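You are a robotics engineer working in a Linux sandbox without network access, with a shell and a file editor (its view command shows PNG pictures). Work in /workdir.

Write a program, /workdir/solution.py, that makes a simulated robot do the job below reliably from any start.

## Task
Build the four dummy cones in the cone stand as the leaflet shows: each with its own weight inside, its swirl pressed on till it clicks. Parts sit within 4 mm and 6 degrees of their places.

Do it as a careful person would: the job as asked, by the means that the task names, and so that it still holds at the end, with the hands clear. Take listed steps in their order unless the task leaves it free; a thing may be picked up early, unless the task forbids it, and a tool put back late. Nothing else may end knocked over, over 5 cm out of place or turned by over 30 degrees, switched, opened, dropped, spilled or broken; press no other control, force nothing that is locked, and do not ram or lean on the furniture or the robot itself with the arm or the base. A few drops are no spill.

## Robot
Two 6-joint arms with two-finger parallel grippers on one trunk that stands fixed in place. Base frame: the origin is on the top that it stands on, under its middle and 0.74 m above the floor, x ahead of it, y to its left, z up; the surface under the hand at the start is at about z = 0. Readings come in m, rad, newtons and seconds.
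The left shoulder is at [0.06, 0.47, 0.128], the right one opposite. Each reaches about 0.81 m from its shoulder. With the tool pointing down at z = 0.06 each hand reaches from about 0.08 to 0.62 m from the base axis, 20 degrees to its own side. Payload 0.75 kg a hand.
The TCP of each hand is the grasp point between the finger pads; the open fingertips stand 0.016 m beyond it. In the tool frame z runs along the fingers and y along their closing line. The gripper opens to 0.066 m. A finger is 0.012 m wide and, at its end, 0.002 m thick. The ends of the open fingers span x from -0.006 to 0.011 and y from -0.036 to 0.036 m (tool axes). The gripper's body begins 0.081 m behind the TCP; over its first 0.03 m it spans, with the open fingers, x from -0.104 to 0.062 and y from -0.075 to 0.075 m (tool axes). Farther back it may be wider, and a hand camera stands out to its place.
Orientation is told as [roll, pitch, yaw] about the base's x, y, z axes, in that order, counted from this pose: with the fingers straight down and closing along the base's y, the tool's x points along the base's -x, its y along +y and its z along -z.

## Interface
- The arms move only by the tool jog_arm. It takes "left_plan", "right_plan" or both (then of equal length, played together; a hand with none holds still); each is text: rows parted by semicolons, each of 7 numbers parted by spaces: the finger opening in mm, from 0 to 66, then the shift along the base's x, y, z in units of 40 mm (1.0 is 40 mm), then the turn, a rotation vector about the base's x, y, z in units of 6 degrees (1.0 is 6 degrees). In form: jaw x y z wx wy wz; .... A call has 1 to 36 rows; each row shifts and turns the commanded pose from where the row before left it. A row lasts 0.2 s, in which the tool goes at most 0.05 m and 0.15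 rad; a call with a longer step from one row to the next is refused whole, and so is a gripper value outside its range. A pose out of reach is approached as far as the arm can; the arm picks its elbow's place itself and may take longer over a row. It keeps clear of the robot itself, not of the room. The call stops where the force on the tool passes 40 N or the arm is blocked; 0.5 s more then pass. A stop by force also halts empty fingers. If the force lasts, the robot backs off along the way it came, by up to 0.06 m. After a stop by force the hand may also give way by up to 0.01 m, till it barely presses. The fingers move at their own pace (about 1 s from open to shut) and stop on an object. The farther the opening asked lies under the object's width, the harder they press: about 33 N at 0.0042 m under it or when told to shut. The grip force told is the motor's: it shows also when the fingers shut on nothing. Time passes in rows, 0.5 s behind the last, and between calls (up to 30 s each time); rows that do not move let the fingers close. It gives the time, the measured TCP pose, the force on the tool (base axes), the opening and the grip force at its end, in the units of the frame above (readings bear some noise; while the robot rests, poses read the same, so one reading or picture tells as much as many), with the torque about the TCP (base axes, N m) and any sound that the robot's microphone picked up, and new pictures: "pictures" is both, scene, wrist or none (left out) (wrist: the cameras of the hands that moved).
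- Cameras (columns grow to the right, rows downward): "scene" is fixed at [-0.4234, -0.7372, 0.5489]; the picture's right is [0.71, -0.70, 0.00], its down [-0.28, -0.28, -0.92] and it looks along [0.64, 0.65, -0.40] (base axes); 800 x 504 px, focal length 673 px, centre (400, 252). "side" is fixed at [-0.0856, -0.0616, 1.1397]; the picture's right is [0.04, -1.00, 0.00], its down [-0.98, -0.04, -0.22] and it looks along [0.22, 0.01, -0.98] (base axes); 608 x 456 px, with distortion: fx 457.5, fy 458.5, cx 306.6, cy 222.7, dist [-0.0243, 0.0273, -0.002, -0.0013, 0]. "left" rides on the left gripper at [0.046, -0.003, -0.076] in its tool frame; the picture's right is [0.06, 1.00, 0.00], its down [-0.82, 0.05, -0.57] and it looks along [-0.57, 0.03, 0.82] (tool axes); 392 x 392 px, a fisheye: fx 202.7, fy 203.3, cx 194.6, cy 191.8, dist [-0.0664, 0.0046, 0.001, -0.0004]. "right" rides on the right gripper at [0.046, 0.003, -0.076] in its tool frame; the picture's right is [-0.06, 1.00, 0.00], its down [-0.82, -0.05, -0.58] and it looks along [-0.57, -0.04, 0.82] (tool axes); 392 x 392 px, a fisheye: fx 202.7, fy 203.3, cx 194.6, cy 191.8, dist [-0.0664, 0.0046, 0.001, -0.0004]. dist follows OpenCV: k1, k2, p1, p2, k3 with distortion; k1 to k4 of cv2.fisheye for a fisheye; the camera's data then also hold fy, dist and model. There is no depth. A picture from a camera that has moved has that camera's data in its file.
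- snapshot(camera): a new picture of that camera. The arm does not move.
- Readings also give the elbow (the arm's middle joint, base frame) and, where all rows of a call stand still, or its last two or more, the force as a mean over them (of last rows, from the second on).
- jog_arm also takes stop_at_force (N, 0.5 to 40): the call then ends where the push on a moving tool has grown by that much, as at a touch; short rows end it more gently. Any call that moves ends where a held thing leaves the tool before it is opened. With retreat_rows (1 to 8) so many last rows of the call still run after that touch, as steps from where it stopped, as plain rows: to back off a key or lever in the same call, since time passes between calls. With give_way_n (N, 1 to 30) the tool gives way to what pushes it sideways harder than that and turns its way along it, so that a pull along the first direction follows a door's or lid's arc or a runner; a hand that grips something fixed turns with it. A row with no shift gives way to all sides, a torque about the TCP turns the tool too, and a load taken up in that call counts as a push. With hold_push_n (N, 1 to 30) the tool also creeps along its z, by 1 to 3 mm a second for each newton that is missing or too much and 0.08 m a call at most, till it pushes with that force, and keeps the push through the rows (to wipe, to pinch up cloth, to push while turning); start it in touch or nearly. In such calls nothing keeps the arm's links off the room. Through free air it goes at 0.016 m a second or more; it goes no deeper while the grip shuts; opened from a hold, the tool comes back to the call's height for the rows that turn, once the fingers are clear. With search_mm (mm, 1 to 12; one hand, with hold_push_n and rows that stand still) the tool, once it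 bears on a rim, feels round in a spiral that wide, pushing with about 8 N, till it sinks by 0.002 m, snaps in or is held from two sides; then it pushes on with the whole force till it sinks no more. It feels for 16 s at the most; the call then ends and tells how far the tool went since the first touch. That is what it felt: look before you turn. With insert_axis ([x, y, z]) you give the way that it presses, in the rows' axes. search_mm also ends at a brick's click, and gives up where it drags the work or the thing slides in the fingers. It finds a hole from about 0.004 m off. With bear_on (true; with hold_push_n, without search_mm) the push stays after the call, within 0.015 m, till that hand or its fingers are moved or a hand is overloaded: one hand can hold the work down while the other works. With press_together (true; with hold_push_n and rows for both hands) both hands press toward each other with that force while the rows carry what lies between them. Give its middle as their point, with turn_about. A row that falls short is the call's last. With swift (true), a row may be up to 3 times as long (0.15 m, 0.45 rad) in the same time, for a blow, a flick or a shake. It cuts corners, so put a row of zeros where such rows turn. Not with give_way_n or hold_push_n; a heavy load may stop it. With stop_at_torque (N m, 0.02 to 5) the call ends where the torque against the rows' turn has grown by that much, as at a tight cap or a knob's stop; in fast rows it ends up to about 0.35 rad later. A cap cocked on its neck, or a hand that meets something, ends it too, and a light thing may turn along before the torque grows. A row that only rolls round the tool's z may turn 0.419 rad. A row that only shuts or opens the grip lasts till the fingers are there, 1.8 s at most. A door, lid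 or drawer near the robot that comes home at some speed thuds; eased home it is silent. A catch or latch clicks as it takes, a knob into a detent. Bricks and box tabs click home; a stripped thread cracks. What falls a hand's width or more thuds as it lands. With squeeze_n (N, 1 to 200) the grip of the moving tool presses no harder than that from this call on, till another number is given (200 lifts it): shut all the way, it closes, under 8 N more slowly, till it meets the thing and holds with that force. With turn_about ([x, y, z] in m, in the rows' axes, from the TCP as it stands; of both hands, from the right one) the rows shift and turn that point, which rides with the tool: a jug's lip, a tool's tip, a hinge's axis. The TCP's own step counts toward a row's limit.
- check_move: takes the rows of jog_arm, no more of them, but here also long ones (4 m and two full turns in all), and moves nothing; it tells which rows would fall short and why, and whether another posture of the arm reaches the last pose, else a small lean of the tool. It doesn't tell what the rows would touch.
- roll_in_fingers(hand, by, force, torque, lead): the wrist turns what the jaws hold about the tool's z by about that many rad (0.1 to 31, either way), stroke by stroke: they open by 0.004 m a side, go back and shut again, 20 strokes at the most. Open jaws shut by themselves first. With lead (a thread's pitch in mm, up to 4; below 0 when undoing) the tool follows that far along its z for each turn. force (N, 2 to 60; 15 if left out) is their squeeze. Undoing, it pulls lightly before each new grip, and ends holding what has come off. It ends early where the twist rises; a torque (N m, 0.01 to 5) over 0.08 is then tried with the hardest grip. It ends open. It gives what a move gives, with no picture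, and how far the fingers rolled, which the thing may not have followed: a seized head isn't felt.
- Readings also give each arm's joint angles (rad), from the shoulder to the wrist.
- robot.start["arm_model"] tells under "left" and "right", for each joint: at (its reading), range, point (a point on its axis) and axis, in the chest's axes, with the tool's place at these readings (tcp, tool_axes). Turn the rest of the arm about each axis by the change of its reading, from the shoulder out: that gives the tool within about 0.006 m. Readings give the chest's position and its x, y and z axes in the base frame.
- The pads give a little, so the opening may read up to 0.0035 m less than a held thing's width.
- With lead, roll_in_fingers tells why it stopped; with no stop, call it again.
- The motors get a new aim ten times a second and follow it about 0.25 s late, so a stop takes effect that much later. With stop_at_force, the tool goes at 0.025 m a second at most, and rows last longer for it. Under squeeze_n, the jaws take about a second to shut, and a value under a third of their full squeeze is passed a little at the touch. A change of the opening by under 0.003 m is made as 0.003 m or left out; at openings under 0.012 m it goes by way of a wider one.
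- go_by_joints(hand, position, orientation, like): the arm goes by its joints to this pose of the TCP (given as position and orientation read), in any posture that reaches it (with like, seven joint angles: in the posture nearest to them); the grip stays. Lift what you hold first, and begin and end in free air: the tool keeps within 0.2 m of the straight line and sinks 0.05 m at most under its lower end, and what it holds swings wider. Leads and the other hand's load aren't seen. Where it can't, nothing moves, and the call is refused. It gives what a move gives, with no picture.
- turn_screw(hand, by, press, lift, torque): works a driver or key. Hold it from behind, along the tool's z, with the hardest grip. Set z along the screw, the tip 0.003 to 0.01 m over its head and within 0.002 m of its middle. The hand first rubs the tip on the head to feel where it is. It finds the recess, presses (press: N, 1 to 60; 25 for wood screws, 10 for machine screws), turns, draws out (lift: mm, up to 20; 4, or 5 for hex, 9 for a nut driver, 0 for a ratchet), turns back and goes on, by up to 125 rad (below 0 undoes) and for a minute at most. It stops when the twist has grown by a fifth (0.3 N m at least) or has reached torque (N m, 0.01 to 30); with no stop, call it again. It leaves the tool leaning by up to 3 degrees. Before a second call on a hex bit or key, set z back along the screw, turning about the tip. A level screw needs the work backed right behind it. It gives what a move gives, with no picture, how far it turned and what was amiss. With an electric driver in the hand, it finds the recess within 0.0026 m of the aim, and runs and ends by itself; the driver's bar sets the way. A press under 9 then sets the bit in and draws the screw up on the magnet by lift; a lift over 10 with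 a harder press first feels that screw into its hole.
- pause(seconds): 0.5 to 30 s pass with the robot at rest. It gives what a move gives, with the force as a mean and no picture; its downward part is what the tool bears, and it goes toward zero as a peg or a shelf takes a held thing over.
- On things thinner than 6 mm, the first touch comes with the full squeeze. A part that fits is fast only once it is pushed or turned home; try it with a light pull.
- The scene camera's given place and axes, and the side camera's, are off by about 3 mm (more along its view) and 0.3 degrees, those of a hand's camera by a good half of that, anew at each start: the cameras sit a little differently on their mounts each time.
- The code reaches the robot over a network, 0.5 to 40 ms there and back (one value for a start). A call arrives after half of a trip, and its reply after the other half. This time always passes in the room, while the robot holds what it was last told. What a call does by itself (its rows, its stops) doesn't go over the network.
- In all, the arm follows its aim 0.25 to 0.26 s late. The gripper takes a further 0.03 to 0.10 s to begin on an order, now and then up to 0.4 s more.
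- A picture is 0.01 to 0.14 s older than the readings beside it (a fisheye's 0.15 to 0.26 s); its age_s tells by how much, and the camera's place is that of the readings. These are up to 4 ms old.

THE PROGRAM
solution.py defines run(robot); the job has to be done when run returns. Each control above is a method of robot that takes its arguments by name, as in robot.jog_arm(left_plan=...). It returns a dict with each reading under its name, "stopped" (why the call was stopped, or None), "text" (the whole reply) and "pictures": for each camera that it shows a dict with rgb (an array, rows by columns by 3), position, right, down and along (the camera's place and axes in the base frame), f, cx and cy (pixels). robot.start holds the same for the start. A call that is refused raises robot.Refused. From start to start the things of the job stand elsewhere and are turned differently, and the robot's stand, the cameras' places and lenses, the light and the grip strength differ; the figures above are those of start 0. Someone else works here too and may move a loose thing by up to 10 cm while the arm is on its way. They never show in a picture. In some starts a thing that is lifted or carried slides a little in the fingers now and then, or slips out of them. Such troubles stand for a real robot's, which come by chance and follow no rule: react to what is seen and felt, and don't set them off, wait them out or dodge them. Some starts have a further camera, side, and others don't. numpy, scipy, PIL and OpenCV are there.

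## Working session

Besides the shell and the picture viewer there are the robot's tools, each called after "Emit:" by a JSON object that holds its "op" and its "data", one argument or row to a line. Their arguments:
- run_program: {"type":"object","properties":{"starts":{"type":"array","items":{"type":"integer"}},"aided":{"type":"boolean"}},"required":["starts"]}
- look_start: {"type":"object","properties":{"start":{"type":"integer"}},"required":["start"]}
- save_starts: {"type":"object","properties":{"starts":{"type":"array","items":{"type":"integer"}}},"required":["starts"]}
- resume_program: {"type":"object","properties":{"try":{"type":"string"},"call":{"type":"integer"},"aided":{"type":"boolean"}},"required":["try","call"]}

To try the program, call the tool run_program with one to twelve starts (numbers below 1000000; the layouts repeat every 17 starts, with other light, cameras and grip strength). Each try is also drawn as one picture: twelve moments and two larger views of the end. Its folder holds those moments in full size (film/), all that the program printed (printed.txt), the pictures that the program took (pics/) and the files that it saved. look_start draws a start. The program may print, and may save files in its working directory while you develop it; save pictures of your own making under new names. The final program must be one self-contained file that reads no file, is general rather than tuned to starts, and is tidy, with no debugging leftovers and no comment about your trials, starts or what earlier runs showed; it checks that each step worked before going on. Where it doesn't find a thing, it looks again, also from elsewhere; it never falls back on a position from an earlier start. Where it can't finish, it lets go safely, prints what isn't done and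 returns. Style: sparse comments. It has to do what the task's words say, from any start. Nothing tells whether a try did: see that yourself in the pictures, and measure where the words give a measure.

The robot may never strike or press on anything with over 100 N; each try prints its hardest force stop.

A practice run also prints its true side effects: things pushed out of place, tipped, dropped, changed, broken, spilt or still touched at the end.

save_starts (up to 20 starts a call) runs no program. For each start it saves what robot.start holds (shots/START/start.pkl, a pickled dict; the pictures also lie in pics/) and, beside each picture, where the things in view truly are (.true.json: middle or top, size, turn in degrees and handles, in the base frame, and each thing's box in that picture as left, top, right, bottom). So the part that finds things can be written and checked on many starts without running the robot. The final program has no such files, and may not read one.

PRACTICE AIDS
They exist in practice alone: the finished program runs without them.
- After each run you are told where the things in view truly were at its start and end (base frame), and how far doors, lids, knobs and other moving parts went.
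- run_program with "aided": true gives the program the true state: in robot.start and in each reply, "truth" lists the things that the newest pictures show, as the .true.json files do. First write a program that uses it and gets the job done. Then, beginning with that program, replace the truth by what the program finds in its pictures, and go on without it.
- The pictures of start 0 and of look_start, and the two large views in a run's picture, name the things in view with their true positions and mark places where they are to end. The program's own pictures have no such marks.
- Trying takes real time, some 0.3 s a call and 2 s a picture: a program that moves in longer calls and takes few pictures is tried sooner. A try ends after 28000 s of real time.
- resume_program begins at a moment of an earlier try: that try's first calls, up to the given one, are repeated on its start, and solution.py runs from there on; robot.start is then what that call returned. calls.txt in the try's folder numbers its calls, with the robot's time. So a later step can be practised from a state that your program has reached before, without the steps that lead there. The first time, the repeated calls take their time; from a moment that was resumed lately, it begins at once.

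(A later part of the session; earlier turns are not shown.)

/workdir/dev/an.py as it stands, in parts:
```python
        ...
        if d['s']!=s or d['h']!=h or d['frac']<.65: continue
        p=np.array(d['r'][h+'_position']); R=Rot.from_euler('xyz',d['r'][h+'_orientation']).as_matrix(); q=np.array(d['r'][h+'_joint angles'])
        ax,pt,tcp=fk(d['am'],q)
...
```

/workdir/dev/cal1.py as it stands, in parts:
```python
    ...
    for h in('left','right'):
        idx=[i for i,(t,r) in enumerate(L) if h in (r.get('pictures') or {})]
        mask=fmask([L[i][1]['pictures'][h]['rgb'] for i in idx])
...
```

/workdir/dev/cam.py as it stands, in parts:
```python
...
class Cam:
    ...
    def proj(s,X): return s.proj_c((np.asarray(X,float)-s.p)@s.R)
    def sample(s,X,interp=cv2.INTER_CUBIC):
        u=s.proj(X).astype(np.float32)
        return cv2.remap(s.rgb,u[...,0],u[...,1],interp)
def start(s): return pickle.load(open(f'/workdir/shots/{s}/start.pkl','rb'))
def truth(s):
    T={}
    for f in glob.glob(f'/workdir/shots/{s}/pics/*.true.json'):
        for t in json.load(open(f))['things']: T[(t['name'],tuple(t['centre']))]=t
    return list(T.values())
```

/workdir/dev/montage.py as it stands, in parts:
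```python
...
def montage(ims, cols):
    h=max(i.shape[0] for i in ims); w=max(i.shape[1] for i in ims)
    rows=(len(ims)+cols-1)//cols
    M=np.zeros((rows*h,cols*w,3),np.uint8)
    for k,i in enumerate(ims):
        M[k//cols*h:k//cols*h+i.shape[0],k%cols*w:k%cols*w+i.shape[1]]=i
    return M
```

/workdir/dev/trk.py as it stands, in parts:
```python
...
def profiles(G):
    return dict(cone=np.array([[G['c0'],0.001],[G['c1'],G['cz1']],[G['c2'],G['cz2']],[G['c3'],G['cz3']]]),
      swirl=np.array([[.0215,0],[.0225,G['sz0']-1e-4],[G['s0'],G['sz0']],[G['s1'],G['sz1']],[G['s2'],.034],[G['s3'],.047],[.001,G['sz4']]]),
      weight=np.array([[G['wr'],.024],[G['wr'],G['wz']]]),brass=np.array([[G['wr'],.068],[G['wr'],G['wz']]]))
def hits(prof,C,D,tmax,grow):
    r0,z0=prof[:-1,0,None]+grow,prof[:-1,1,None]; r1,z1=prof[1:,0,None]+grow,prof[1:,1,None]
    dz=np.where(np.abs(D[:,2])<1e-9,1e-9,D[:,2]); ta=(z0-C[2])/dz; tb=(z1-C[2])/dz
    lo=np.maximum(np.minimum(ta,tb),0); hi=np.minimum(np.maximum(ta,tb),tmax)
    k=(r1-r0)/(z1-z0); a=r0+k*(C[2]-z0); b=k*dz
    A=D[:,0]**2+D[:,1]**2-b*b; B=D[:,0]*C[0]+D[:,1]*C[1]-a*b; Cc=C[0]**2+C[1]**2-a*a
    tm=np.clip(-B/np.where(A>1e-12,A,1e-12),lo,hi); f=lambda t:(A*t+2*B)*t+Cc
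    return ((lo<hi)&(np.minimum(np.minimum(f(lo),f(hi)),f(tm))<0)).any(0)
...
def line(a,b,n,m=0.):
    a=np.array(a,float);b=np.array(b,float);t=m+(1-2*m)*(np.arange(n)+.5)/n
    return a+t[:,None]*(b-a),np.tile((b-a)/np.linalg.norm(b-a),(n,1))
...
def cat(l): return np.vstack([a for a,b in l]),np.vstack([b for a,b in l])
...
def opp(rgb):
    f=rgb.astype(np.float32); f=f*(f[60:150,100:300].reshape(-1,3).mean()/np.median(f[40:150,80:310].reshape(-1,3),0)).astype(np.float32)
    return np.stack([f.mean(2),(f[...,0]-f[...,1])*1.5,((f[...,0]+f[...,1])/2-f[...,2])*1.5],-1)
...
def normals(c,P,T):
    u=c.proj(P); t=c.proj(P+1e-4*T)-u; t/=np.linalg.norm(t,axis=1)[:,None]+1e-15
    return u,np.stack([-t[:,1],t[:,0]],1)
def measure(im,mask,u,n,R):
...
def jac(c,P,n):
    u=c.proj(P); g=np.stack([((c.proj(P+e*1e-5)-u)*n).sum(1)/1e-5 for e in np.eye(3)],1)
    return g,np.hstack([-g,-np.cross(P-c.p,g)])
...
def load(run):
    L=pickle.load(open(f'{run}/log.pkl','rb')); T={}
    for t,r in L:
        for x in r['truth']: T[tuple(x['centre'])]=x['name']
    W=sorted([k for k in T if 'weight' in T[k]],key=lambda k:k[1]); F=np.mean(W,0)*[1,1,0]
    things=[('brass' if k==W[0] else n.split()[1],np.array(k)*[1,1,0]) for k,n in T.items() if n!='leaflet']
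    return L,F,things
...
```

View /workdir/v/a.png

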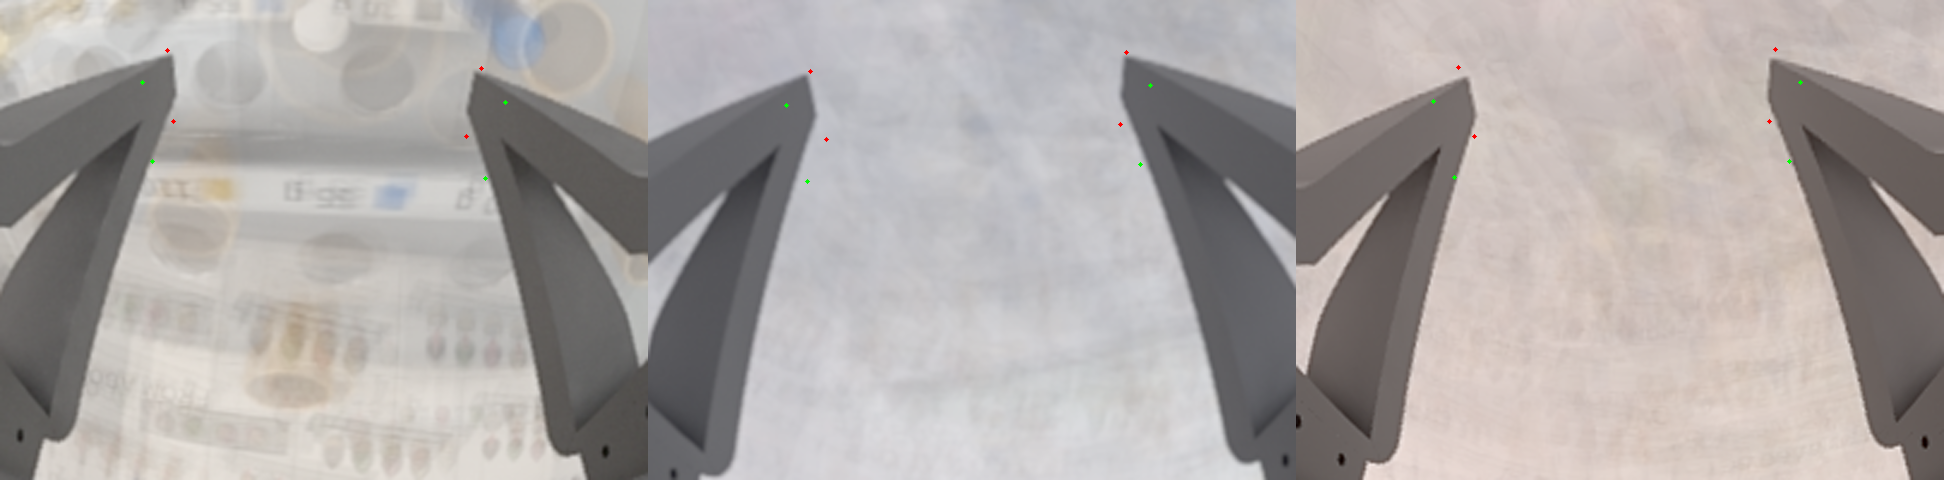

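```bash
cd /workdir/dev; python3 - <<'E'
from trk import *
import os
acc=[[],[],[],[]]
S=5000
for s in os.listdir('../shots'):
    r=start(s)
    for h in('left','right'):
        c=Cam(r['pictures'][h]); R=Rot.from_euler('xyz',r[h+'_orientation']).as_matrix()@np.diag([-1,1,-1])
        for k,sg in enumerate((1,-1)):
            x,z=np.meshgrid(np.arange(-.04,.03,1/S),np.arange(-.07,.025,1/S))
            acc[k].append(c.sample(np.stack([x,0*x+.033*sg,z],-1)@R.T+r[h+'_position']))
            acc[k+2].append(c.sample(np.stack([0*x+.011,(x+.06)*sg,z],-1)@R.T+r[h+'_position']))
ims=[]
for k,a in enumerate(acc):
    im=((np.median(a,0)/255)**.5*255).astype(np.uint8).copy()
    for z in range(-70,25,10): cv2.line(im,(0,(z+70)*5),(350,(z+70)*5),(0,200,200)); cv2.putText(im,str(z),(0,(z+70)*5-2),0,.4,(0,0,255))
    for x in range(-40,30,10): cv2.line(im,((x+40)*5,0),((x+40)*5,500),(0,200,200)); cv2.putText(im,str(x+60*(k>1)),((x+40)*5,470),0,.4,(0,0,255))
    ims.append(im)
# side and front views of the hand
for s,h,ax in [(3,'left',0),(4,'right',0),(2,'left',1),(1,'right',0)]:
    r=start(s); c=Cam(r['pictures']['scene']); S=1400
    a,z=np.meshgrid(np.arange(-.1,.15,1/S),np.arange(.3,-.04,-1/S))
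    X=np.stack([a*(ax==0),a*(ax==1),z],-1)+r[h+'_position']
    im=((c.sample(X)[...,::-1]/255)**.5*255).astype(np.uint8).copy()
    for z in range(0,300,50): cv2.line(im,(0,int((300-z)*1.4)),(350,int((300-z)*1.4)),(0,200,200)); cv2.putText(im,str(z),(0,int((300-z)*1.4)-2),0,.4,(0,0,255))
    for x in range(-100,150,50): cv2.line(im,(int((x+100)*1.4),0),(int((x+100)*1.4),500),(0,200,200)); cv2.putText(im,str(x),(int((x+100)*1.4),470),0,.4,(0,0,255))
    ims.append(im)
cv2.imwrite('../v/a.png',montage(ims,4))
E
cat > fr.py <<'E'
from trk import *
import re
np.set_printoptions(suppress=True,linewidth=220,precision=1)
def fk(am,q):
    R=np.eye(3); t=np.zeros(3); ax=[];pt=[]
    k=[0,1,3,4,5,6]
    for a,p,dq in zip(np.array(am['axis'])[k],np.array(am['point'])[k]+[0,0,.128],np.array(q)-np.array(am['at'])[k]):
        ax.append(R@a); pt.append(R@p+t); r=Rot.from_rotvec(a*dq).as_matrix(); t=t+R@(p-r@p); R=R@r
    tcp=R@(np.array(am['tcp'])+[0,0,.128])+t; ax=np.array(ax)
    return tcp,R@np.array(am['tool_axes']).T@np.diag([-1,1,-1]),np.vstack([np.cross(ax,tcp-pt).T,ax.T])
A=[]
for s in (4,5,6,14,15,16):
    L,F,things=load(f'/workdir/runs/005_start{s}'); st=L[0][1]; C=F
    rng=np.random.default_rng(int(st['left_position'][0]*1e4)); i=5
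    for h,sg in (('left',1),('right',-1)):
        pose=lambda r:(np.array(r[h+'_position']),Rot.from_euler('xyz',r[h+'_orientation']))
        prev=L[2][1]; cp=np.array([.3,.45*sg,.28]); cR=Rot.identity()
        sh=np.array([0.06,0.47*sg,0.128]); k=0; B=[]
        while k<22:
            p=np.array([rng.uniform(max(0.17,C[0]-0.03),C[0]+0.17),C[1]+sg*rng.uniform(-0.1,0.3),rng.uniform(0.12,0.24)])
            az=np.arctan2(p[1]-sh[1],p[0]-sh[0]); yaw=az+rng.uniform(-1.2,1.2)
            o=Rot.from_euler('z',yaw)*Rot.from_euler('y',-rng.uniform(-0.1,0.4))
            if np.linalg.norm(p+o.apply([0,0,0.2])-sh)>0.585 or abs(yaw)>1.7: continue
            k+=1; p0,R0=pose(prev); cp=cp+p-p0; cR=o*R0.inv()*cR; r=L[i][1]; i+=1
            q=np.array(r[h+'_joint angles'])[[0,1,3,4,5,6]]; _,_,J=fk(st['arm_model'][h],q); p1,R1=pose(r)
            dq=np.linalg.solve(J,np.r_[cp-p1,(cR*R1.inv()).as_rotvec()]); dq2=np.linalg.solve(J,np.r_[p-p1,(o*R1.inv()).as_rotvec()])
            B.append(np.r_[dq,dq2,q-np.array(prev[h+'_joint angles'])[[0,1,3,4,5,6]],J.T@np.r_[r[h+'_wrist_force'],r[h+'_ft_torque']]]); prev=r
        i+=1; B=np.array(B); A.append(B)
        print(s,h,np.median(B[:,:6]*np.sign(B[:,12:18]),0)*1000,np.mean(B[:,:6],0)*1000,np.median(B[:,18:]*np.sign(B[:,12:18]),0)*10)
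        if s==5 and sg==1: print(np.c_[B[:,:6]*1000,B[:,12:18]*1000,B[:,18:]*10][:12])
A=np.vstack(A); np.set_printoptions(precision=3)
for j in range(6): print(j,np.corrcoef(A[:,j],A[:,18+j])[0,1],np.corrcoef(A[:,6+j],A[:,18+j])[0,1],np.polyfit(A[:,j],A[:,18+j],1))
E
python3 fr.py
```

```text
4 left [ 1.  13.6 12.8 -2.9  5.1  0.9] [-1.6 -4.   2.6  5.  -6.  -2.7] [ -0.7   1.6 -18.3   0.2   6.2  -0. ]
4 right [  1.4  10.1   7.8   2.9   2.3 -11.3] [ 14.1  -2.5   9.7 -19.4 -16.9  21.5] [ -1.1   1.9 -17.2  -0.1   8.8  -0. ]
5 left [ 3.  13.8  9.6 -3.5  3.7 -1. ] [  1.2   1.4  -7.9 -10.   -2.4   3.8] [  0.1   4.7 -19.5   0.3   2.1  -0.1]
[[    9.6    12.4    -4.2   -18.1   -21.1     3.1   922.    403.     12.     -5.   -407.   -180.     -2.8     6.5    22.6    -1.1    13.6     0. ]
 [    3.9     1.2    -9.1   -19.4    -3.4     0.3    21.    494.   -890.     23.    269.   -120.      4.6     8.7    25.4     1.2    19.8     0.5]
 [    3.7    -9.6     2.7   -10.6     2.5    13.8   354.   -649.   1232.   -381.   -660.   1258.      0.8    -2.    -18.9    -2.2    -9.5     0.3]
 [   -1.8    18.    -28.     -3.     14.2     3.9  -394.    581.   -953.    264.    456.   -331.     -2.3    11.6    27.2    -0.2    16.7    -0.3]
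 [    0.5     3.5    -1.     -3.9     4.8    -4.    213.     -4.     91.     87.     17.   -109.      3.9    -8.7   -11.3     1.4    -4.9    -0.1]
 [    2.9   -20.6    -8.5    -9.2     5.4    10.    132.   -143.    305.   -211.   -462.    -31.      5.4    -2.8   -23.2     0.2   -14.4     0.3]
 [  -13.3     0.8    -7.6     2.      0.4    -4.8  -441.   -497.    571.   -204.     77.    717.      5.1    -0.    -17.1    -0.4   -12.3     0.4]
 [    3.5    17.6   -34.8    -9.7    18.2    -1.1   223.    804.  -1164.    401.    467.   -792.     -3.8    11.5    25.7    -1.1    17.9     0. ]
 [    5.1   -33.4   -10.    -14.     -3.4     0.     16.    -21.   -117.     37.    131.   -646.     -0.1    13.1     9.5    -0.1     1.1    -0. ]
 [    9.8   -18.4    11.    -18.1   -25.9    16.   -658.   -724.   1033.    106.   -399.   -508.     -1.4    -3.6   -20.1     0.8   -10.1     0.3]
 [   -9.     17.5     0.3     5.6   -11.2    -4.9   598.   -178.    188.   -398.    110.   2081.     -3.3    -0.      8.     -0.2     3.2     0.2]
 [    5.2    23.6   -12.    -15.9    -2.2     3.5  -113.    120.    -47.    276.    -68.  -1297.     -0.4     2.4    17.2    -0.9     7.9    -0.2]]
5 right [ 0.3 10.   9.  -4.3  4.5  0.5] [  8.2 -10.7  11.7 -11.7 -12.7  11.3] [ -0.7   2.  -17.8  -0.3   9.3  -0.1]
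6 left [ 0.2  9.9  6.3 -7.   3.4  2.5] [-2.5  1.5 -3.5  1.4 -4.  -4.3] [ -1.5   1.6 -16.7  -0.1   9.4  -0.1]
6 right [ 9.6  8.2  9.4 -1.9  4.2 -0.3] [ 17.1  -1.2  12.3 -18.5 -13.5  26.7] [ -2.2   5.5 -22.8  -0.   11.9  -0.1]
14 left [-1.  13.1 10.7 -5.1  3.9 -2.9] [-0.9  0.2 -8.7 -1.7  1.2  0.7] [ -0.    2.1 -17.7  -0.1   8.3  -0.1]
14 right [ 5.6  7.1 10.6 -6.4 12.5 -6.6] [ 10.7   1.9  17.2 -11.4 -24.5  16.8] [ -0.8   1.6 -20.    0.1  10.3  -0.1]
15 left [-0.4 15.3  7.6 -4.1  5.3 -3.7] [  1.    6.2 -16.3  -5.1   5.6   2.7] [ -2.6   1.4 -17.4  -0.5   7.4  -0. ]
15 right [-3.2  6.7 12.4 -1.5  5.7  1.6] [ 8.2 -7.9 -6.4  0.   3.1  9. ] [ -1.6   5.4 -20.9  -0.5   8.9  -0. ]
16 left [ 2.  13.4  8.1 -3.3  4.1  1.2] [ 4.4 -8.   0.4 -9.1 -3.2  7. ] [ -0.8   0.2 -18.2  -0.1   8.1  -0. ]
16 right [ 6.4 10.5 11.6  7.   8.6  6.4] [  7.2  -7.4  16.9 -14.9 -18.4  12.6] [ -0.8   3.6 -19.3  -0.1   7.1  -0.1]
0 -0.023890378180832245 -0.0003930253632520896 [-0.767 -0.038]
1 0.31419051613758364 0.2516922301190066 [11.475  0.345]
2 -0.5748145185730243 -0.6755648661346173 [-66.298   0.497]
3 -0.007814749394117335 -0.053874366284578486 [-0.085 -0.007]
4 0.3337799073378452 0.4911968609755584 [28.328  0.407]
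5 -0.06299314135766462 0.08366656671540132 [-0.125  0.003]
```

View /workdir/v/a.png

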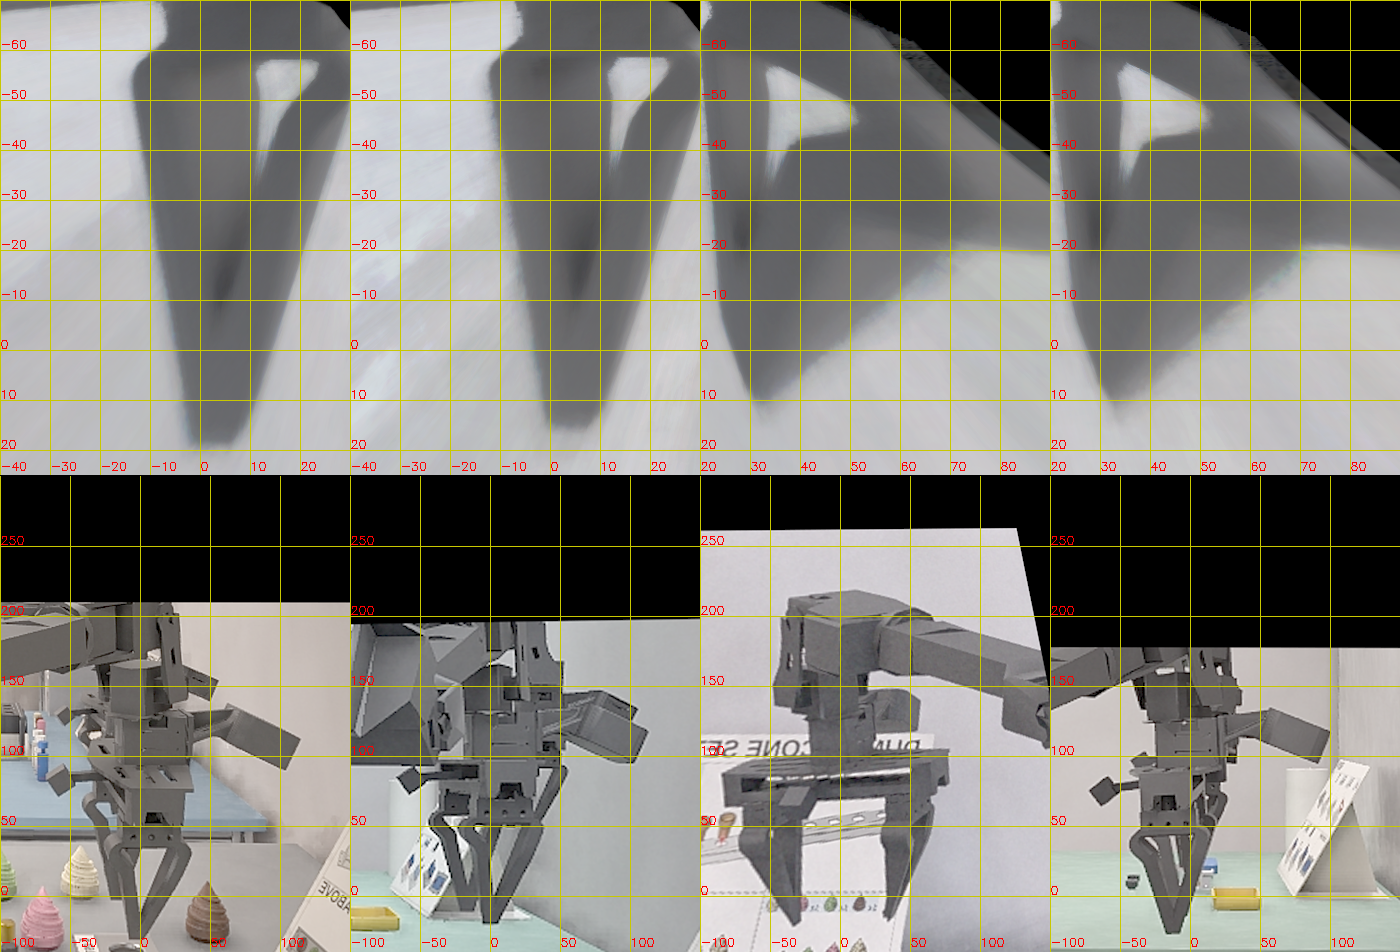

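```bash
cd /workdir/dev; cat > fing.py <<'E'
from trk import *
import os
np.set_printoptions(suppress=True,linewidth=220,precision=2)
FP=dict(xa=.0085,xb=-.002,zt=.0175,xc=-.012,xe=.0095,xf=.0235)
def fm(F,g=.033):
    l=[]
    for s in(1,-1):
        for a,b,n,m in[((F['xc'],g,-.048),(F['xb'],g,F['zt']),16,.04),((F['xb'],g,F['zt']),(F['xa'],g,F['zt']),8,.15),((F['xe'],g,.016),(F['xf']-.0,g+.0,-.024),14,.08)]:
            P,T=line(np.array(a)*[1,s,1],np.array(b)*[1,s,1],n,m); l.append((P,T*s))
    return cat(l)
def fit(r,h,F):
    c=Cam(r['pictures'][h]); c.c=c.c+[.37,.2]; R=Rot.from_euler('xyz',r[h+'_orientation']).as_matrix()@np.diag([-1,1,-1])
    c.p=(c.p-r[h+'_position'])@R; c.R=R.T@c.R; p0=c.p.copy(); im=opp(c.rgb); P,T=fm(F); mask=np.ones((392,392),np.float32)
    for Rr in(14,8,4,2):
        u,n=normals(c,P,T); d,w=measure(im,mask,u,n,Rr); g,J=jac(c,P,n); J=J[:,:3]; x=np.zeros(3)
        for it in range(5):
            ww=w/(1+((d-J@x)/(Rr/3))**2); x=np.linalg.solve(J.T@(J*ww[:,None]),J.T@(ww*d))
        c.p=c.p+x
    return c.p-p0,J,g,ww,d-J@x,p0
S=[start(s) for s in os.listdir('../shots')]
for it in range(4):
    A=np.eye(6)*1e3;b=np.zeros(6);X=[];rr=[]
    for r in S:
        for h in('left','right'):
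            x,J,g,w,res,_=fit(r,h,FP); P=fm(FP)[0]; X.append(x); rr.append(np.median(abs(res)))
            K=np.stack([((fm({**FP,k:FP[k]+1e-5})[0]-P)*g).sum(1)/1e-5 for k in FP],1)
            J=np.vstack([J,np.eye(3)/.002]);K=np.vstack([K,np.zeros((3,6))]);w=np.r_[w,1,1,1];res=np.r_[res,-x/.002]
            K=K-J@np.linalg.solve(J.T@(J*w[:,None]),J.T@(K*w[:,None])); A+=K.T@(K*w[:,None]); b+=K.T@(w*res)
    for k,v in zip(FP,np.linalg.solve(A,b)): FP[k]+=v
    print({k:round(float(v)*1e3,2) for k,v in FP.items()},np.mean(X,0)*1e3,np.std(X,0)*1e3,np.mean(rr),np.max(rr))
for s in(4,5,6,14,15,16):
    L=pickle.load(open(f'../runs/005_start{s}/log.pkl','rb'))
    for h in('left','right'):
        f=[fit(r,h,FP) for t,r in L if h in(r.get('pictures') or {})]
        X=[a[0] for a in f]
        print(s,h,np.median(X,0)*1e3,np.std(X,0)*1e3,np.mean([a[5] for a in f],0)*1e3,np.std([a[5] for a in f],0)*1e3)
E
python3 fing.py; python3 - <<'E'
from trk import *
import os
ims=[]
for lay in range(17):
    acc=[]
    for s in os.listdir('../shots'):
        if int(s)%17!=lay: continue
        T=[t for t in truth(s) if t['name']=='leaflet']
        if not T: continue
        t=T[0]; R=Rot.from_euler('z',t['yaw']+90,degrees=True).as_matrix()
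        y,v=np.meshgrid(np.arange(.23,-.23,-1/850),np.arange(.34,-.02,-1/850))
        X=np.stack([-.0965+v*.5736,y,v*.819],-1)@R.T+np.array(t['centre'])*[1,1,0]
        for cam in('side','scene'):
            c=Cam(start(s)['pictures'][cam]); im=c.sample(X); u=c.proj(X)
            acc.append(((im[20:-20,20:-20].mean(2)>90).mean()**6*abs(np.cross(u[0,0]-u[0,-1],u[0,0]-u[-1,0]))**.5,im))
    im=max(acc,key=lambda a:a[0])[1][...,::-1].copy(); cv2.putText(im,str(lay),(340,30),0,.8,(0,0,255),2); ims.append(im)
cv2.imwrite('../v/a.png',montage(ims,5))
E
```

```text
{'xa': 2.13, 'xb': -1.46, 'zt': 17.09, 'xc': -12.3, 'xe': 9.36, 'xf': 22.25} [0.25 0.5  0.96] [1.38 0.98 1.8 ] 0.44424795076204937 0.6042667473674261
{'xa': -4.62, 'xb': -1.26, 'zt': 17.28, 'xc': -12.35, 'xe': 9.49, 'xf': 22.11} [ 0.    0.54 -0.02] [1.38 0.99 1.85] 0.2540571403592954 0.524176071105936
{'xa': -4.8, 'xb': -1.46, 'zt': 15.62, 'xc': -12.35, 'xe': 9.52, 'xf': 22.03} [-0.08  0.5   0.46] [1.36 0.99 1.78] 0.29247094326414314 0.4318767801677781
{'xa': -3.9, 'xb': -1.7, 'zt': 14.2, 'xc': -12.35, 'xe': 9.54, 'xf': 22.01} [-0.07  0.5   0.32] [1.36 0.99 1.79] 0.28340184993553413 0.43432225185530404
4 left [-0.45  0.84 -0.74] [0.38 0.23 0.24] [ 46.44  -3.41 -75.27] [0.38 0.22 0.19]
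4 right [-0.82  1.67 -1.25] [0.16 0.24 0.27] [ 46.95   2.98 -75.13] [0.19 0.24 0.14]
5 left [0.57 1.46 0.63] [0.19 0.32 0.82] [ 47.06  -2.6  -75.48] [0.19 0.32 0.25]
5 right [-1.58  0.83  2.4 ] [0.27 0.27 0.16] [ 46.27   2.89 -75.19] [0.26 0.28 0.13]
6 left [1.09 2.33 1.71] [0.19 0.34 0.22] [ 46.04  -3.   -75.21] [0.21 0.4  0.19]
6 right [-0.36 -1.69  3.98] [0.22 0.2  0.27] [ 47.02   2.77 -75.26] [0.23 0.24 0.17]
14 left [ 0.83 -0.33  0.28] [0.51 0.24 0.58] [ 46.9   -2.15 -75.09] [0.51 0.2  0.18]
14 right [ 0.99 -0.01 -2.51] [0.24 0.42 0.22] [ 46.19   2.64 -74.8 ] [0.22 0.4  0.17]
15 left [ 0.28  1.35 -1.93] [0.37 0.22 0.23] [ 46.29  -3.36 -75.26] [0.36 0.22 0.13]
15 right [-2.89  0.53  2.39] [0.18 0.2  0.23] [ 46.82   3.01 -75.13] [0.2  0.2  0.18]
16 left [0.31 0.78 1.46] [0.7  0.36 0.94] [ 46.49  -3.51 -75.  ] [0.54 0.24 0.17]
16 right [-1.05 -0.27  1.21] [0.26 0.23 0.28] [ 46.94   3.1  -74.91] [0.26 0.21 0.23]<stdin>:15: DeprecationWarning: Arrays of 2-dimensional vectors are deprecated. Use arrays of 3-dimensional vectors instead. (deprecated in NumPy 2.0)
```

View /workdir/v/a.png

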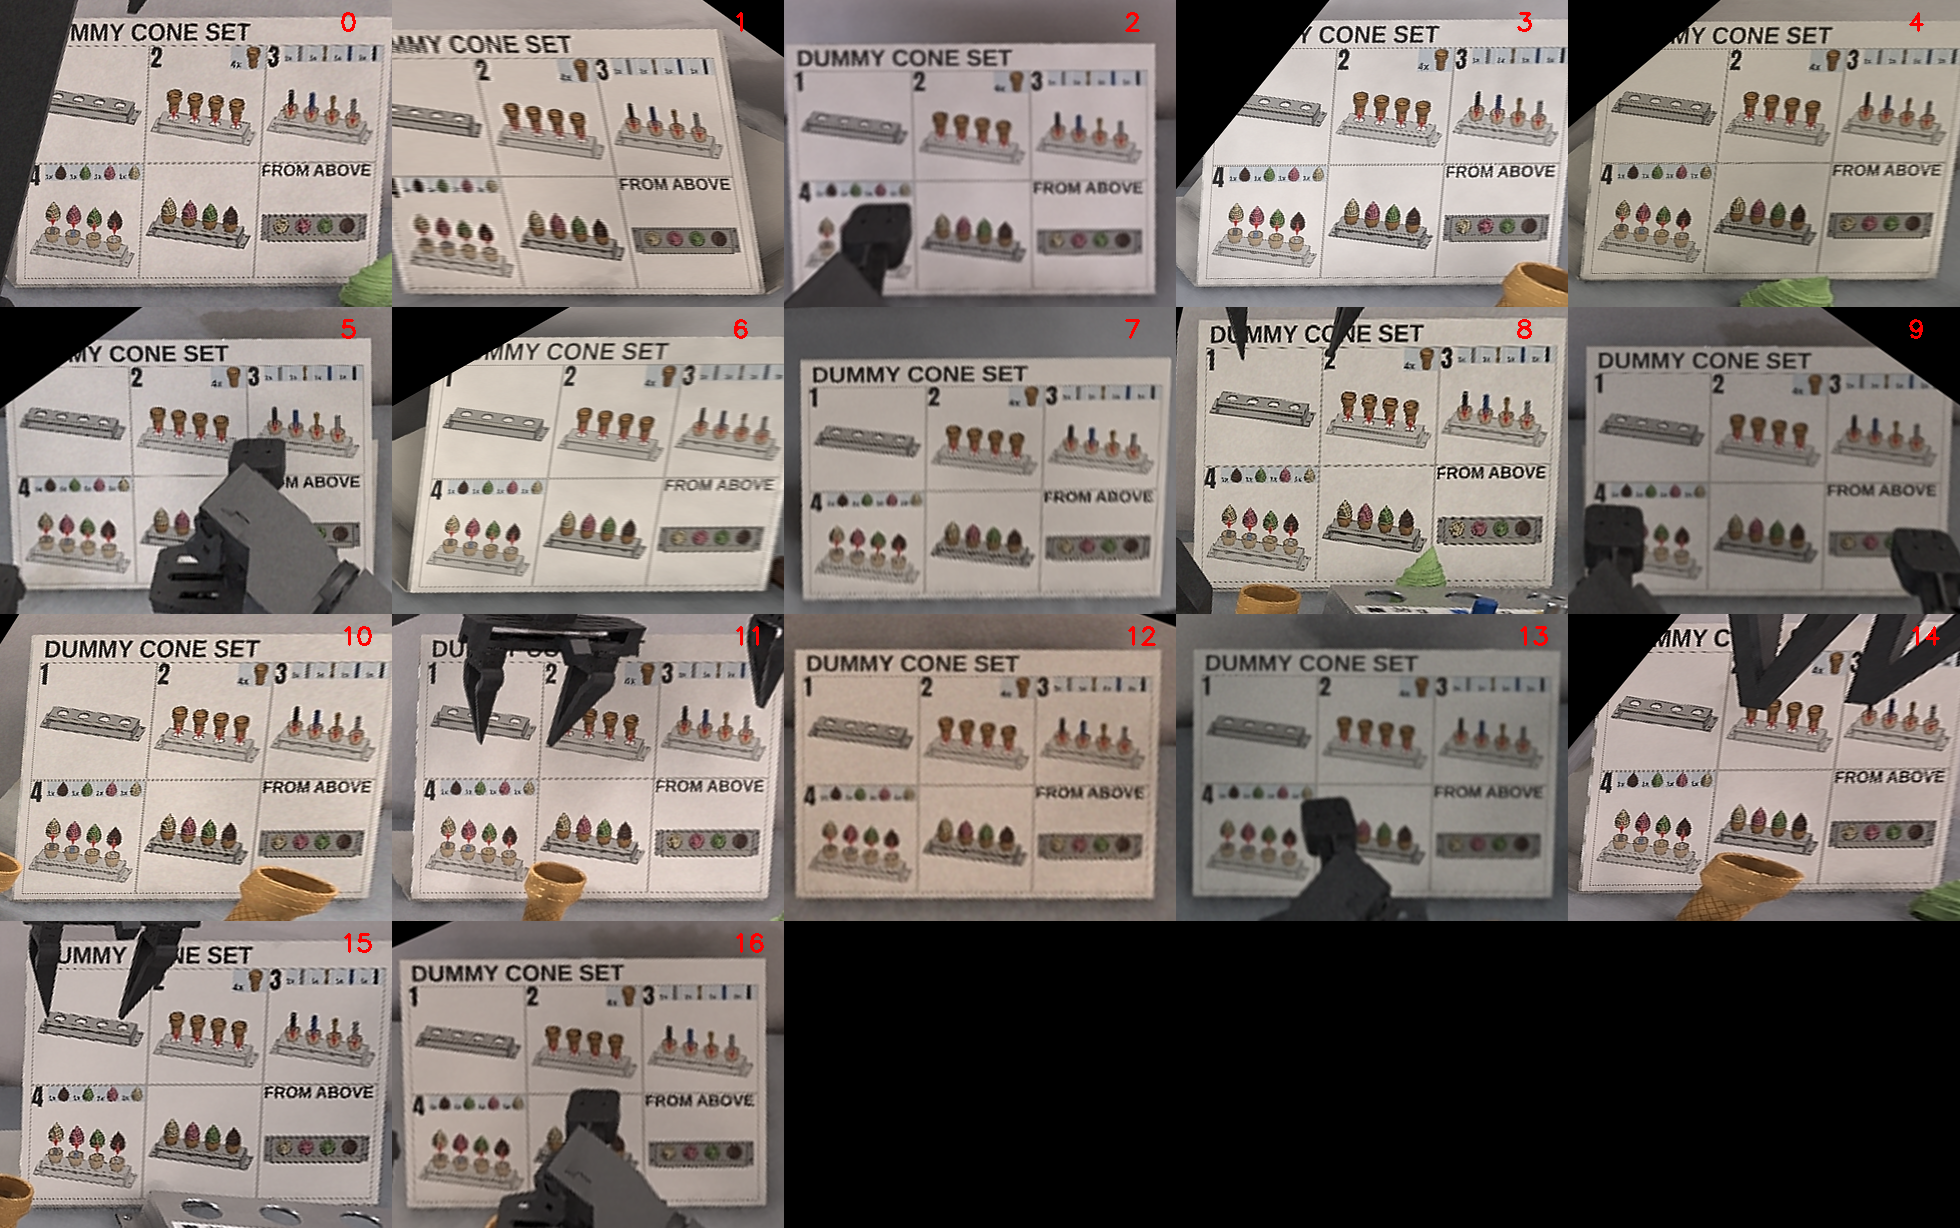

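```bash
cd /workdir/dev; sed -i "s/FP=dict(xa=.0085,/FP=dict(y0=0.,/; s/F\['xa'\]/.0085/; s/l.append((P,T\*s))/l.append((P+[0,F['y0'],0],T*s))/; s/^for s in(4,5,6,14,15,16):/for s in():/" fing.py; python3 fing.py; cat > col.py <<'E'
from trk import *
D,G=pickle.load(open('D2.pkl','rb')); pr=profiles(G)
c=D[0]['c']; v,u=np.mgrid[0:392:3,0:392:3]; m=(np.stack([u,v],-1).reshape(-1,2)-c.c)/c.f; rd=np.linalg.norm(m,axis=1); t=rd.copy()
for i in range(8): t=rd/(1+c.k[0]*t**2+c.k[1]*t**4+c.k[2]*t**6+c.k[3]*t**8)
rays=np.c_[m*(np.sin(t)/rd)[:,None],np.cos(t)]
P=np.full((900,1800,3),255,np.uint8); pts=[]
for d in D[::2]:
    c=d['c']; Dd=rays@c.R.T; f=cv2.GaussianBlur(c.rgb.astype(np.float32),(0,0),.8)[v,u].reshape(-1,3)+8; ok=d['mask'][v,u].ravel()>0
    X=c.p-Dd*(c.p[2]/Dd[:,2])[:,None]; tab=ok&(Dd[:,2]<0)&(X[:,0]>-.05)&(X[:,0]<.5)&(abs(X[:,1])<.45)
    l=np.log(f); e=np.c_[l[:,0]-l[:,1],l[:,1]-l[:,2],np.log(f.mean(1))]; e-=np.median(e[tab],0)
    big=[hits(pr['weight' if k=='brass' else k],c.p-o,Dd,9,.004) for k,o in d['things']]; n=np.sum(big,0)
    bg=ok&(n==0)&(Dd[:,2]<0)&(X[:,0]>-.05)&(X[:,0]<.65)&(abs(X[:,1])<.55)
    pts+=[(0,x,(0,0,0)) for x in e[bg][::6]]
    for k,o in d['things']:
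        h=hits(pr[k],c.p-o,Dd,9,-.002)&ok&(n==1)
        if h.sum()<3: continue
        col=tuple(map(int,np.median(f[h],0)[::-1])) if k!='brass' else (255,0,255)
        if k=='swirl' and np.median(e[h,2])>.05 and abs(np.median(e[h,0])-.08)<.12: col=(200,200,0)
        pts+=[(1+np.random.rand(),x,col) for x in e[h][::(1 if k=='brass' else 2)]]
for _,x,col in sorted(pts,key=lambda a:a[0]):
    cv2.circle(P,(int(450+x[0]*500),int(650-x[1]*500)),0,col,-1); cv2.circle(P,(int(1450+x[2]*300),int(650-x[1]*500)),0,col,-1)
for a in np.arange(-.8,1.3,.2):
    cv2.line(P,(0,int(650-a*500)),(1800,int(650-a*500)),(200,200,200)); cv2.putText(P,'%.1f'%a,(0,int(650-a*500)),0,.5,(0,0,0))
    if a<.9: cv2.line(P,(int(450+a*500),0),(int(450+a*500),900),(200,200,200)); cv2.putText(P,'%.1f'%a,(int(450+a*500),890),0,.5,(0,0,0))
for a in np.arange(-1.5,1.1,.5): cv2.line(P,(int(1450+a*300),0),(int(1450+a*300),900),(200,200,200)); cv2.putText(P,'%.1f'%a,(int(1450+a*300),890),0,.5,(0,0,0))
cv2.imwrite('../v/a.png',P)
E
python3 col.py
```

```text
{'y0': -0.52, 'xb': -1.46, 'zt': 17.09, 'xc': -12.3, 'xe': 9.36, 'xf': 22.25} [0.25 0.5  0.96] [1.38 0.98 1.8 ] 0.44424795076204937 0.6042667473674261
{'y0': -0.54, 'xb': -1.26, 'zt': 17.3, 'xc': -12.36, 'xe': 9.49, 'xf': 22.11} [ 0.01  0.02 -0.04] [1.38 0.99 1.85] 0.2503461956480489 0.4997407540040125
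{'y0': -0.54, 'xb': -1.21, 'zt': 17.37, 'xc': -12.38, 'xe': 9.53, 'xf': 22.06} [ 0.01  0.   -0.02] [1.38 0.99 1.86] 0.23330041244099817 0.5108117224928341
{'y0': -0.54, 'xb': -1.19, 'zt': 17.39, 'xc': -12.39, 'xe': 9.54, 'xf': 22.04} [ 0.01  0.   -0.01] [1.38 0.99 1.86] 0.23325997140610463 0.49545725315578404
```

View /workdir/v/a.png

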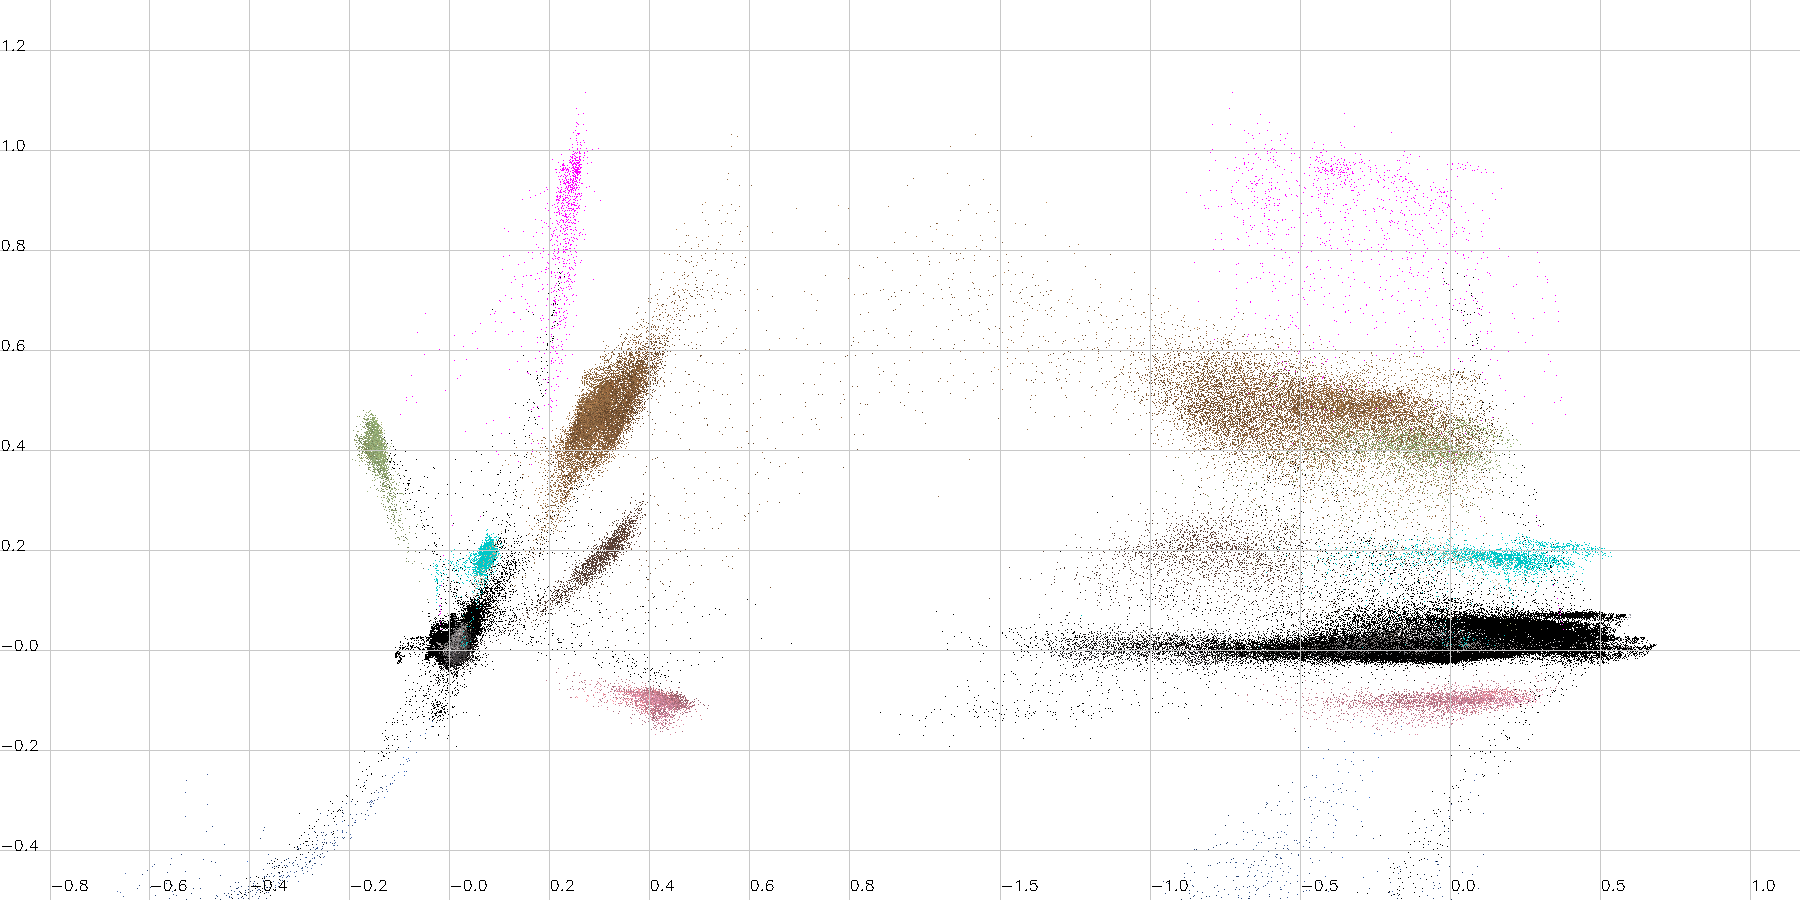

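```bash
cd /workdir; cat > dev/harness.py <<'E'


import pickle as _pickle, time as _time, traceback as _tb
class _Rec:
    def __init__(s, robot):
        s._r = robot; s.start = robot.start; s.Refused = robot.Refused; s.log = [('start', {}, robot.start, 0)]; s.t = _time.process_time()
    def __getattr__(s, name):
        def call(**kw):
            dt = _time.process_time() - s.t
            try:
                r = getattr(s._r, name)(**kw)
            except s.Refused as e:
                s.log.append((name, kw, 'REFUSED ' + str(e), dt)); raise
            finally:
                s.t = _time.process_time()
            s.log.append((name, kw, r, dt)); return r
        return call
_run = run
def run(robot):
    global _note
    r = _Rec(robot); f = open('notes.txt', 'w')
    def _note(*a): print(len(r.log) - 1, *a, file=f)
    np.set_printoptions(suppress=True, linewidth=220, precision=1)
    try:
        _run(r)
    except Exception:
        _tb.print_exc(file=f); print(_tb.format_exc()[-400:])
    finally:
        f.close(); _pickle.dump(r.log, open('log.pkl', 'wb'))
E
cat > dev/e1.py <<'E'
import numpy as np
def run(robot):
    h='right'; c=np.array(robot.start[h+'_position'])
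    def go(p,jaw=66,n=None,still=0,**kw):
        nonlocal c
        d=np.array(p)-c; c=np.array(p,float); n=n or int(max(1,np.ceil(np.linalg.norm(d)/.02)))
        row=' '.join('%.5f'%v for v in [jaw,*(d/n/0.04),0,0,0])
        return robot.jog_arm(right_plan=';'.join([row]*n+['%d 0 0 0 0 0 0'%jaw]*still),**kw)
    rng=np.random.default_rng(0)
    for base in ([.25,-.45,.16],[.45,-.45,.16],[.57,-.45,.15]):
        go(base)
        for i in range(10):
            go(base+rng.uniform(-.02,.02,3))
            if i<3: go(c)
            go(c+rng.uniform(-.003,.003,3))
    for base in ([.42,-.52,.03],[.58,-.47,.03]):
        go(np.array(base)+[0,0,.12],0); go(base,0)
        for i in range(9): go(c-[0,0,.004],0)
        go(base,0)
        go(c-[0,0,.04],0,stop_at_force=12)
        go(c,0);go(c+[0,0,.02],0); go(c-[0,0,.005],0); r=go(c+[0,0,.05],0); c=np.array(r[h+'_position'])
    r=robot.check_move(right_plan='66 -13 12 0 0 0 0;66 0 10 0 0 0 0'); print(r)
    r=robot.check_move(right_plan='66 -1 0 0 0 0 0'); print(r)
    r=robot.check_move(right_plan='66 -9 0 0 0 0 0;66 -1 0 0 0 0 0;66 -1 0 0 0 0 0;66 -1 0 0 0 0 0'); print(r['text'])
E
cat dev/e1.py dev/harness.py > solution.py
```

```text
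(no output)
```

Emit:
{"op": "run_program", "data": {
  "starts": [8],
  "aided": true
}}

```text
start 8: the program ran to its end; ended at 96 s after 109 calls; force stops 1, the hardest at 44 N; side effects: none; picture: runs/006_start8/film.png
truly, at the start (base frame, m): dummy cone middle [0.115, 0.324, 0.038], turned 164.0 degrees; ballast weight middle [0.255, 0.02, 0.044], turned -90.0 degrees; dummy cone middle [0.198, 0.301, 0.038], turned -84.0 degrees; ballast weight middle [0.255, 0.14, 0.044], turned -90.0 degrees; dummy cone middle [0.142, 0.154, 0.038], turned -6.0 degrees; ballast weight middle [0.255, -0.04, 0.044], turned -90.0 degrees; dummy cone middle [0.287, 0.315, 0.038], turned 123.0 degrees; ballast weight middle [0.255, 0.08, 0.044], turned -90.0 degrees; dummy swirl middle [0.517, -0.223, 0.035], turned 158.0 degrees; dummy swirl middle [0.128, -0.179, 0.035], turned 108.0 degrees; dummy swirl middle [0.464, 0.105, 0.035], turned 180.0 degrees; dummy swirl middle [0.353, -0.192, 0.035], turned -87.0 degrees; leaflet middle [0.623, 0.138, 0.133], turned -85.0 degrees
truly, at the end (base frame, m): dummy cone middle [0.115, 0.324, 0.038], turned 164.0 degrees; ballast weight middle [0.255, 0.02, 0.044], turned -90.0 degrees; dummy cone middle [0.198, 0.301, 0.038], turned -84.0 degrees; ballast weight middle [0.255, 0.14, 0.044], turned -90.0 degrees; dummy cone middle [0.142, 0.154, 0.038], turned -6.0 degrees; ballast weight middle [0.255, -0.04, 0.044], turned -90.0 degrees; dummy cone middle [0.287, 0.315, 0.038], turned 123.0 degrees; ballast weight middle [0.255, 0.08, 0.044], turned -90.0 degrees; dummy swirl middle [0.517, -0.223, 0.035], turned 158.0 degrees; dummy swirl middle [0.128, -0.179, 0.035], turned 108.0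 degrees; dummy swirl middle [0.464, 0.105, 0.035], turned 180.0 degrees; dummy swirl middle [0.353, -0.192, 0.035], turned -87.0 degrees; leaflet middle [0.623, 0.138, 0.133], turned -85.0 degrees
0.035], 'size': [0.054, 0.054, 0.07], 'yaw': 180.0, 'tilt': 0, 'foot_top_z': [0.0, 0.07]}, {'name': 'dummy swirl', 'centre': [0.353, -0.192, 0.035], 'size': [0.054, 0.054, 0.07], 'yaw': -87.0, 'tilt': 0, 'foot_top_z': [0.0, 0.07]}, {'name': 'leaflet', 'centre': [0.623, 0.138, 0.133], 'size': [0.42, 0.193, 0.265], 'yaw': -85.0, 'tilt': 0, 'foot_top_z': [0.0, 0.265]}], 'pictures': {}}
{'stopped': None, 'text': 'every row is in reach', 'every row is in reach': '', 'truth': [{'name': 'dummy cone', 'centre': [0.115, 0.324, 0.038], 'size': [0.055, 0.055, 0.076], 'yaw': 164.0, 'tilt': 0, 'foot_top_z': [0.0, 0.076]}, {'name': 'ballast weight', 'centre': [0.255, 0.02, 0.044], 'size': [0.018, 0.018, 0.08], 'yaw': -90.0, 'tilt': 0, 'foot_top_z': [0.004, 0.084]}, {'name': 'dummy cone', 'centre': [0.198, 0.301, 0.038], 'size': [0.055, 0.055, 0.076], 'yaw': -84.0, 'tilt': 0, 'foot_top_z': [0.0, 0.076]}, {'name': 'ballast weight', 'centre': [0.255, 0.14, 0.044], 'size': [0.018, 0.018, 0.08], 'yaw': -90.0, 'tilt': 0, 'foot_top_z': [0.004, 0.084]}, {'name': 'dummy cone', 'centre': [0.142, 0.154, 0.038], 'size': [0.055, 0.055, 0.076], 'yaw': -6.0, 'tilt': 0, 'foot_top_z': [0.0, 0.076]}, {'name': 'ballast weight', 'centre': [0.255, -0.04, 0.044], 'size': [0.018, 0.018, 0.08], 'yaw': -90.0, 'tilt': 0, 'foot_top_z': [0.004, 0.084]}, {'name': 'dummy cone', 'centre': [0.287, 0.315, 0.038], 'size': [0.055, 0.055, 0.076], 'yaw': 123.0, 'tilt': 0, 'foot_top_z': [0.0, 0.076]}, {'name': 'ballast weight', 'centre': [0.255, 0.08, 0.044], 'size': [0.018, 0.018, 0.08], 'yaw': -90.0, 'tilt': 0, 'foot_top_z':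 [0.004, 0.084]}, {'name': 'dummy swirl', 'centre': [0.517, -0.223, 0.035], 'size': [0.054, 0.054, 0.07], 'yaw': 158.0, 'tilt': 0, 'foot_top_z': [0.0, 0.07]}, {'name': 'dummy swirl', 'centre': [0.128, -0.179, 0.035], 'size': [0.054, 0.054, 0.07], 'yaw': 108.0, 'tilt': 0, 'foot_top_z': [0.0, 0.07]}, {'name': 'dummy swirl', 'centre': [0.464, 0.105, 0.035], 'size': [0.054, 0.054, 0.07], 'yaw': 180.0, 'tilt': 0, 'foot_top_z': [0.0, 0.07]}, {'name': 'dummy swirl', 'centre': [0.353, -0.192, 0.035], 'size': [0.054, 0.054, 0.07], 'yaw': -87.0, 'tilt': 0, 'foot_top_z': [0.0, 0.07]}, {'name': 'leaflet', 'centre': [0.623, 0.138, 0.133], 'size': [0.42, 0.193, 0.265], 'yaw': -85.0, 'tilt': 0, 'foot_top_z': [0.0, 0.265]}], 'pictures': {}}
right hand would fall short: row 3, 4 (row 3: the arm would meet the robot's body; short by 0.032 m and 0.0 rad; no clear posture reaches the last pose from here)
```

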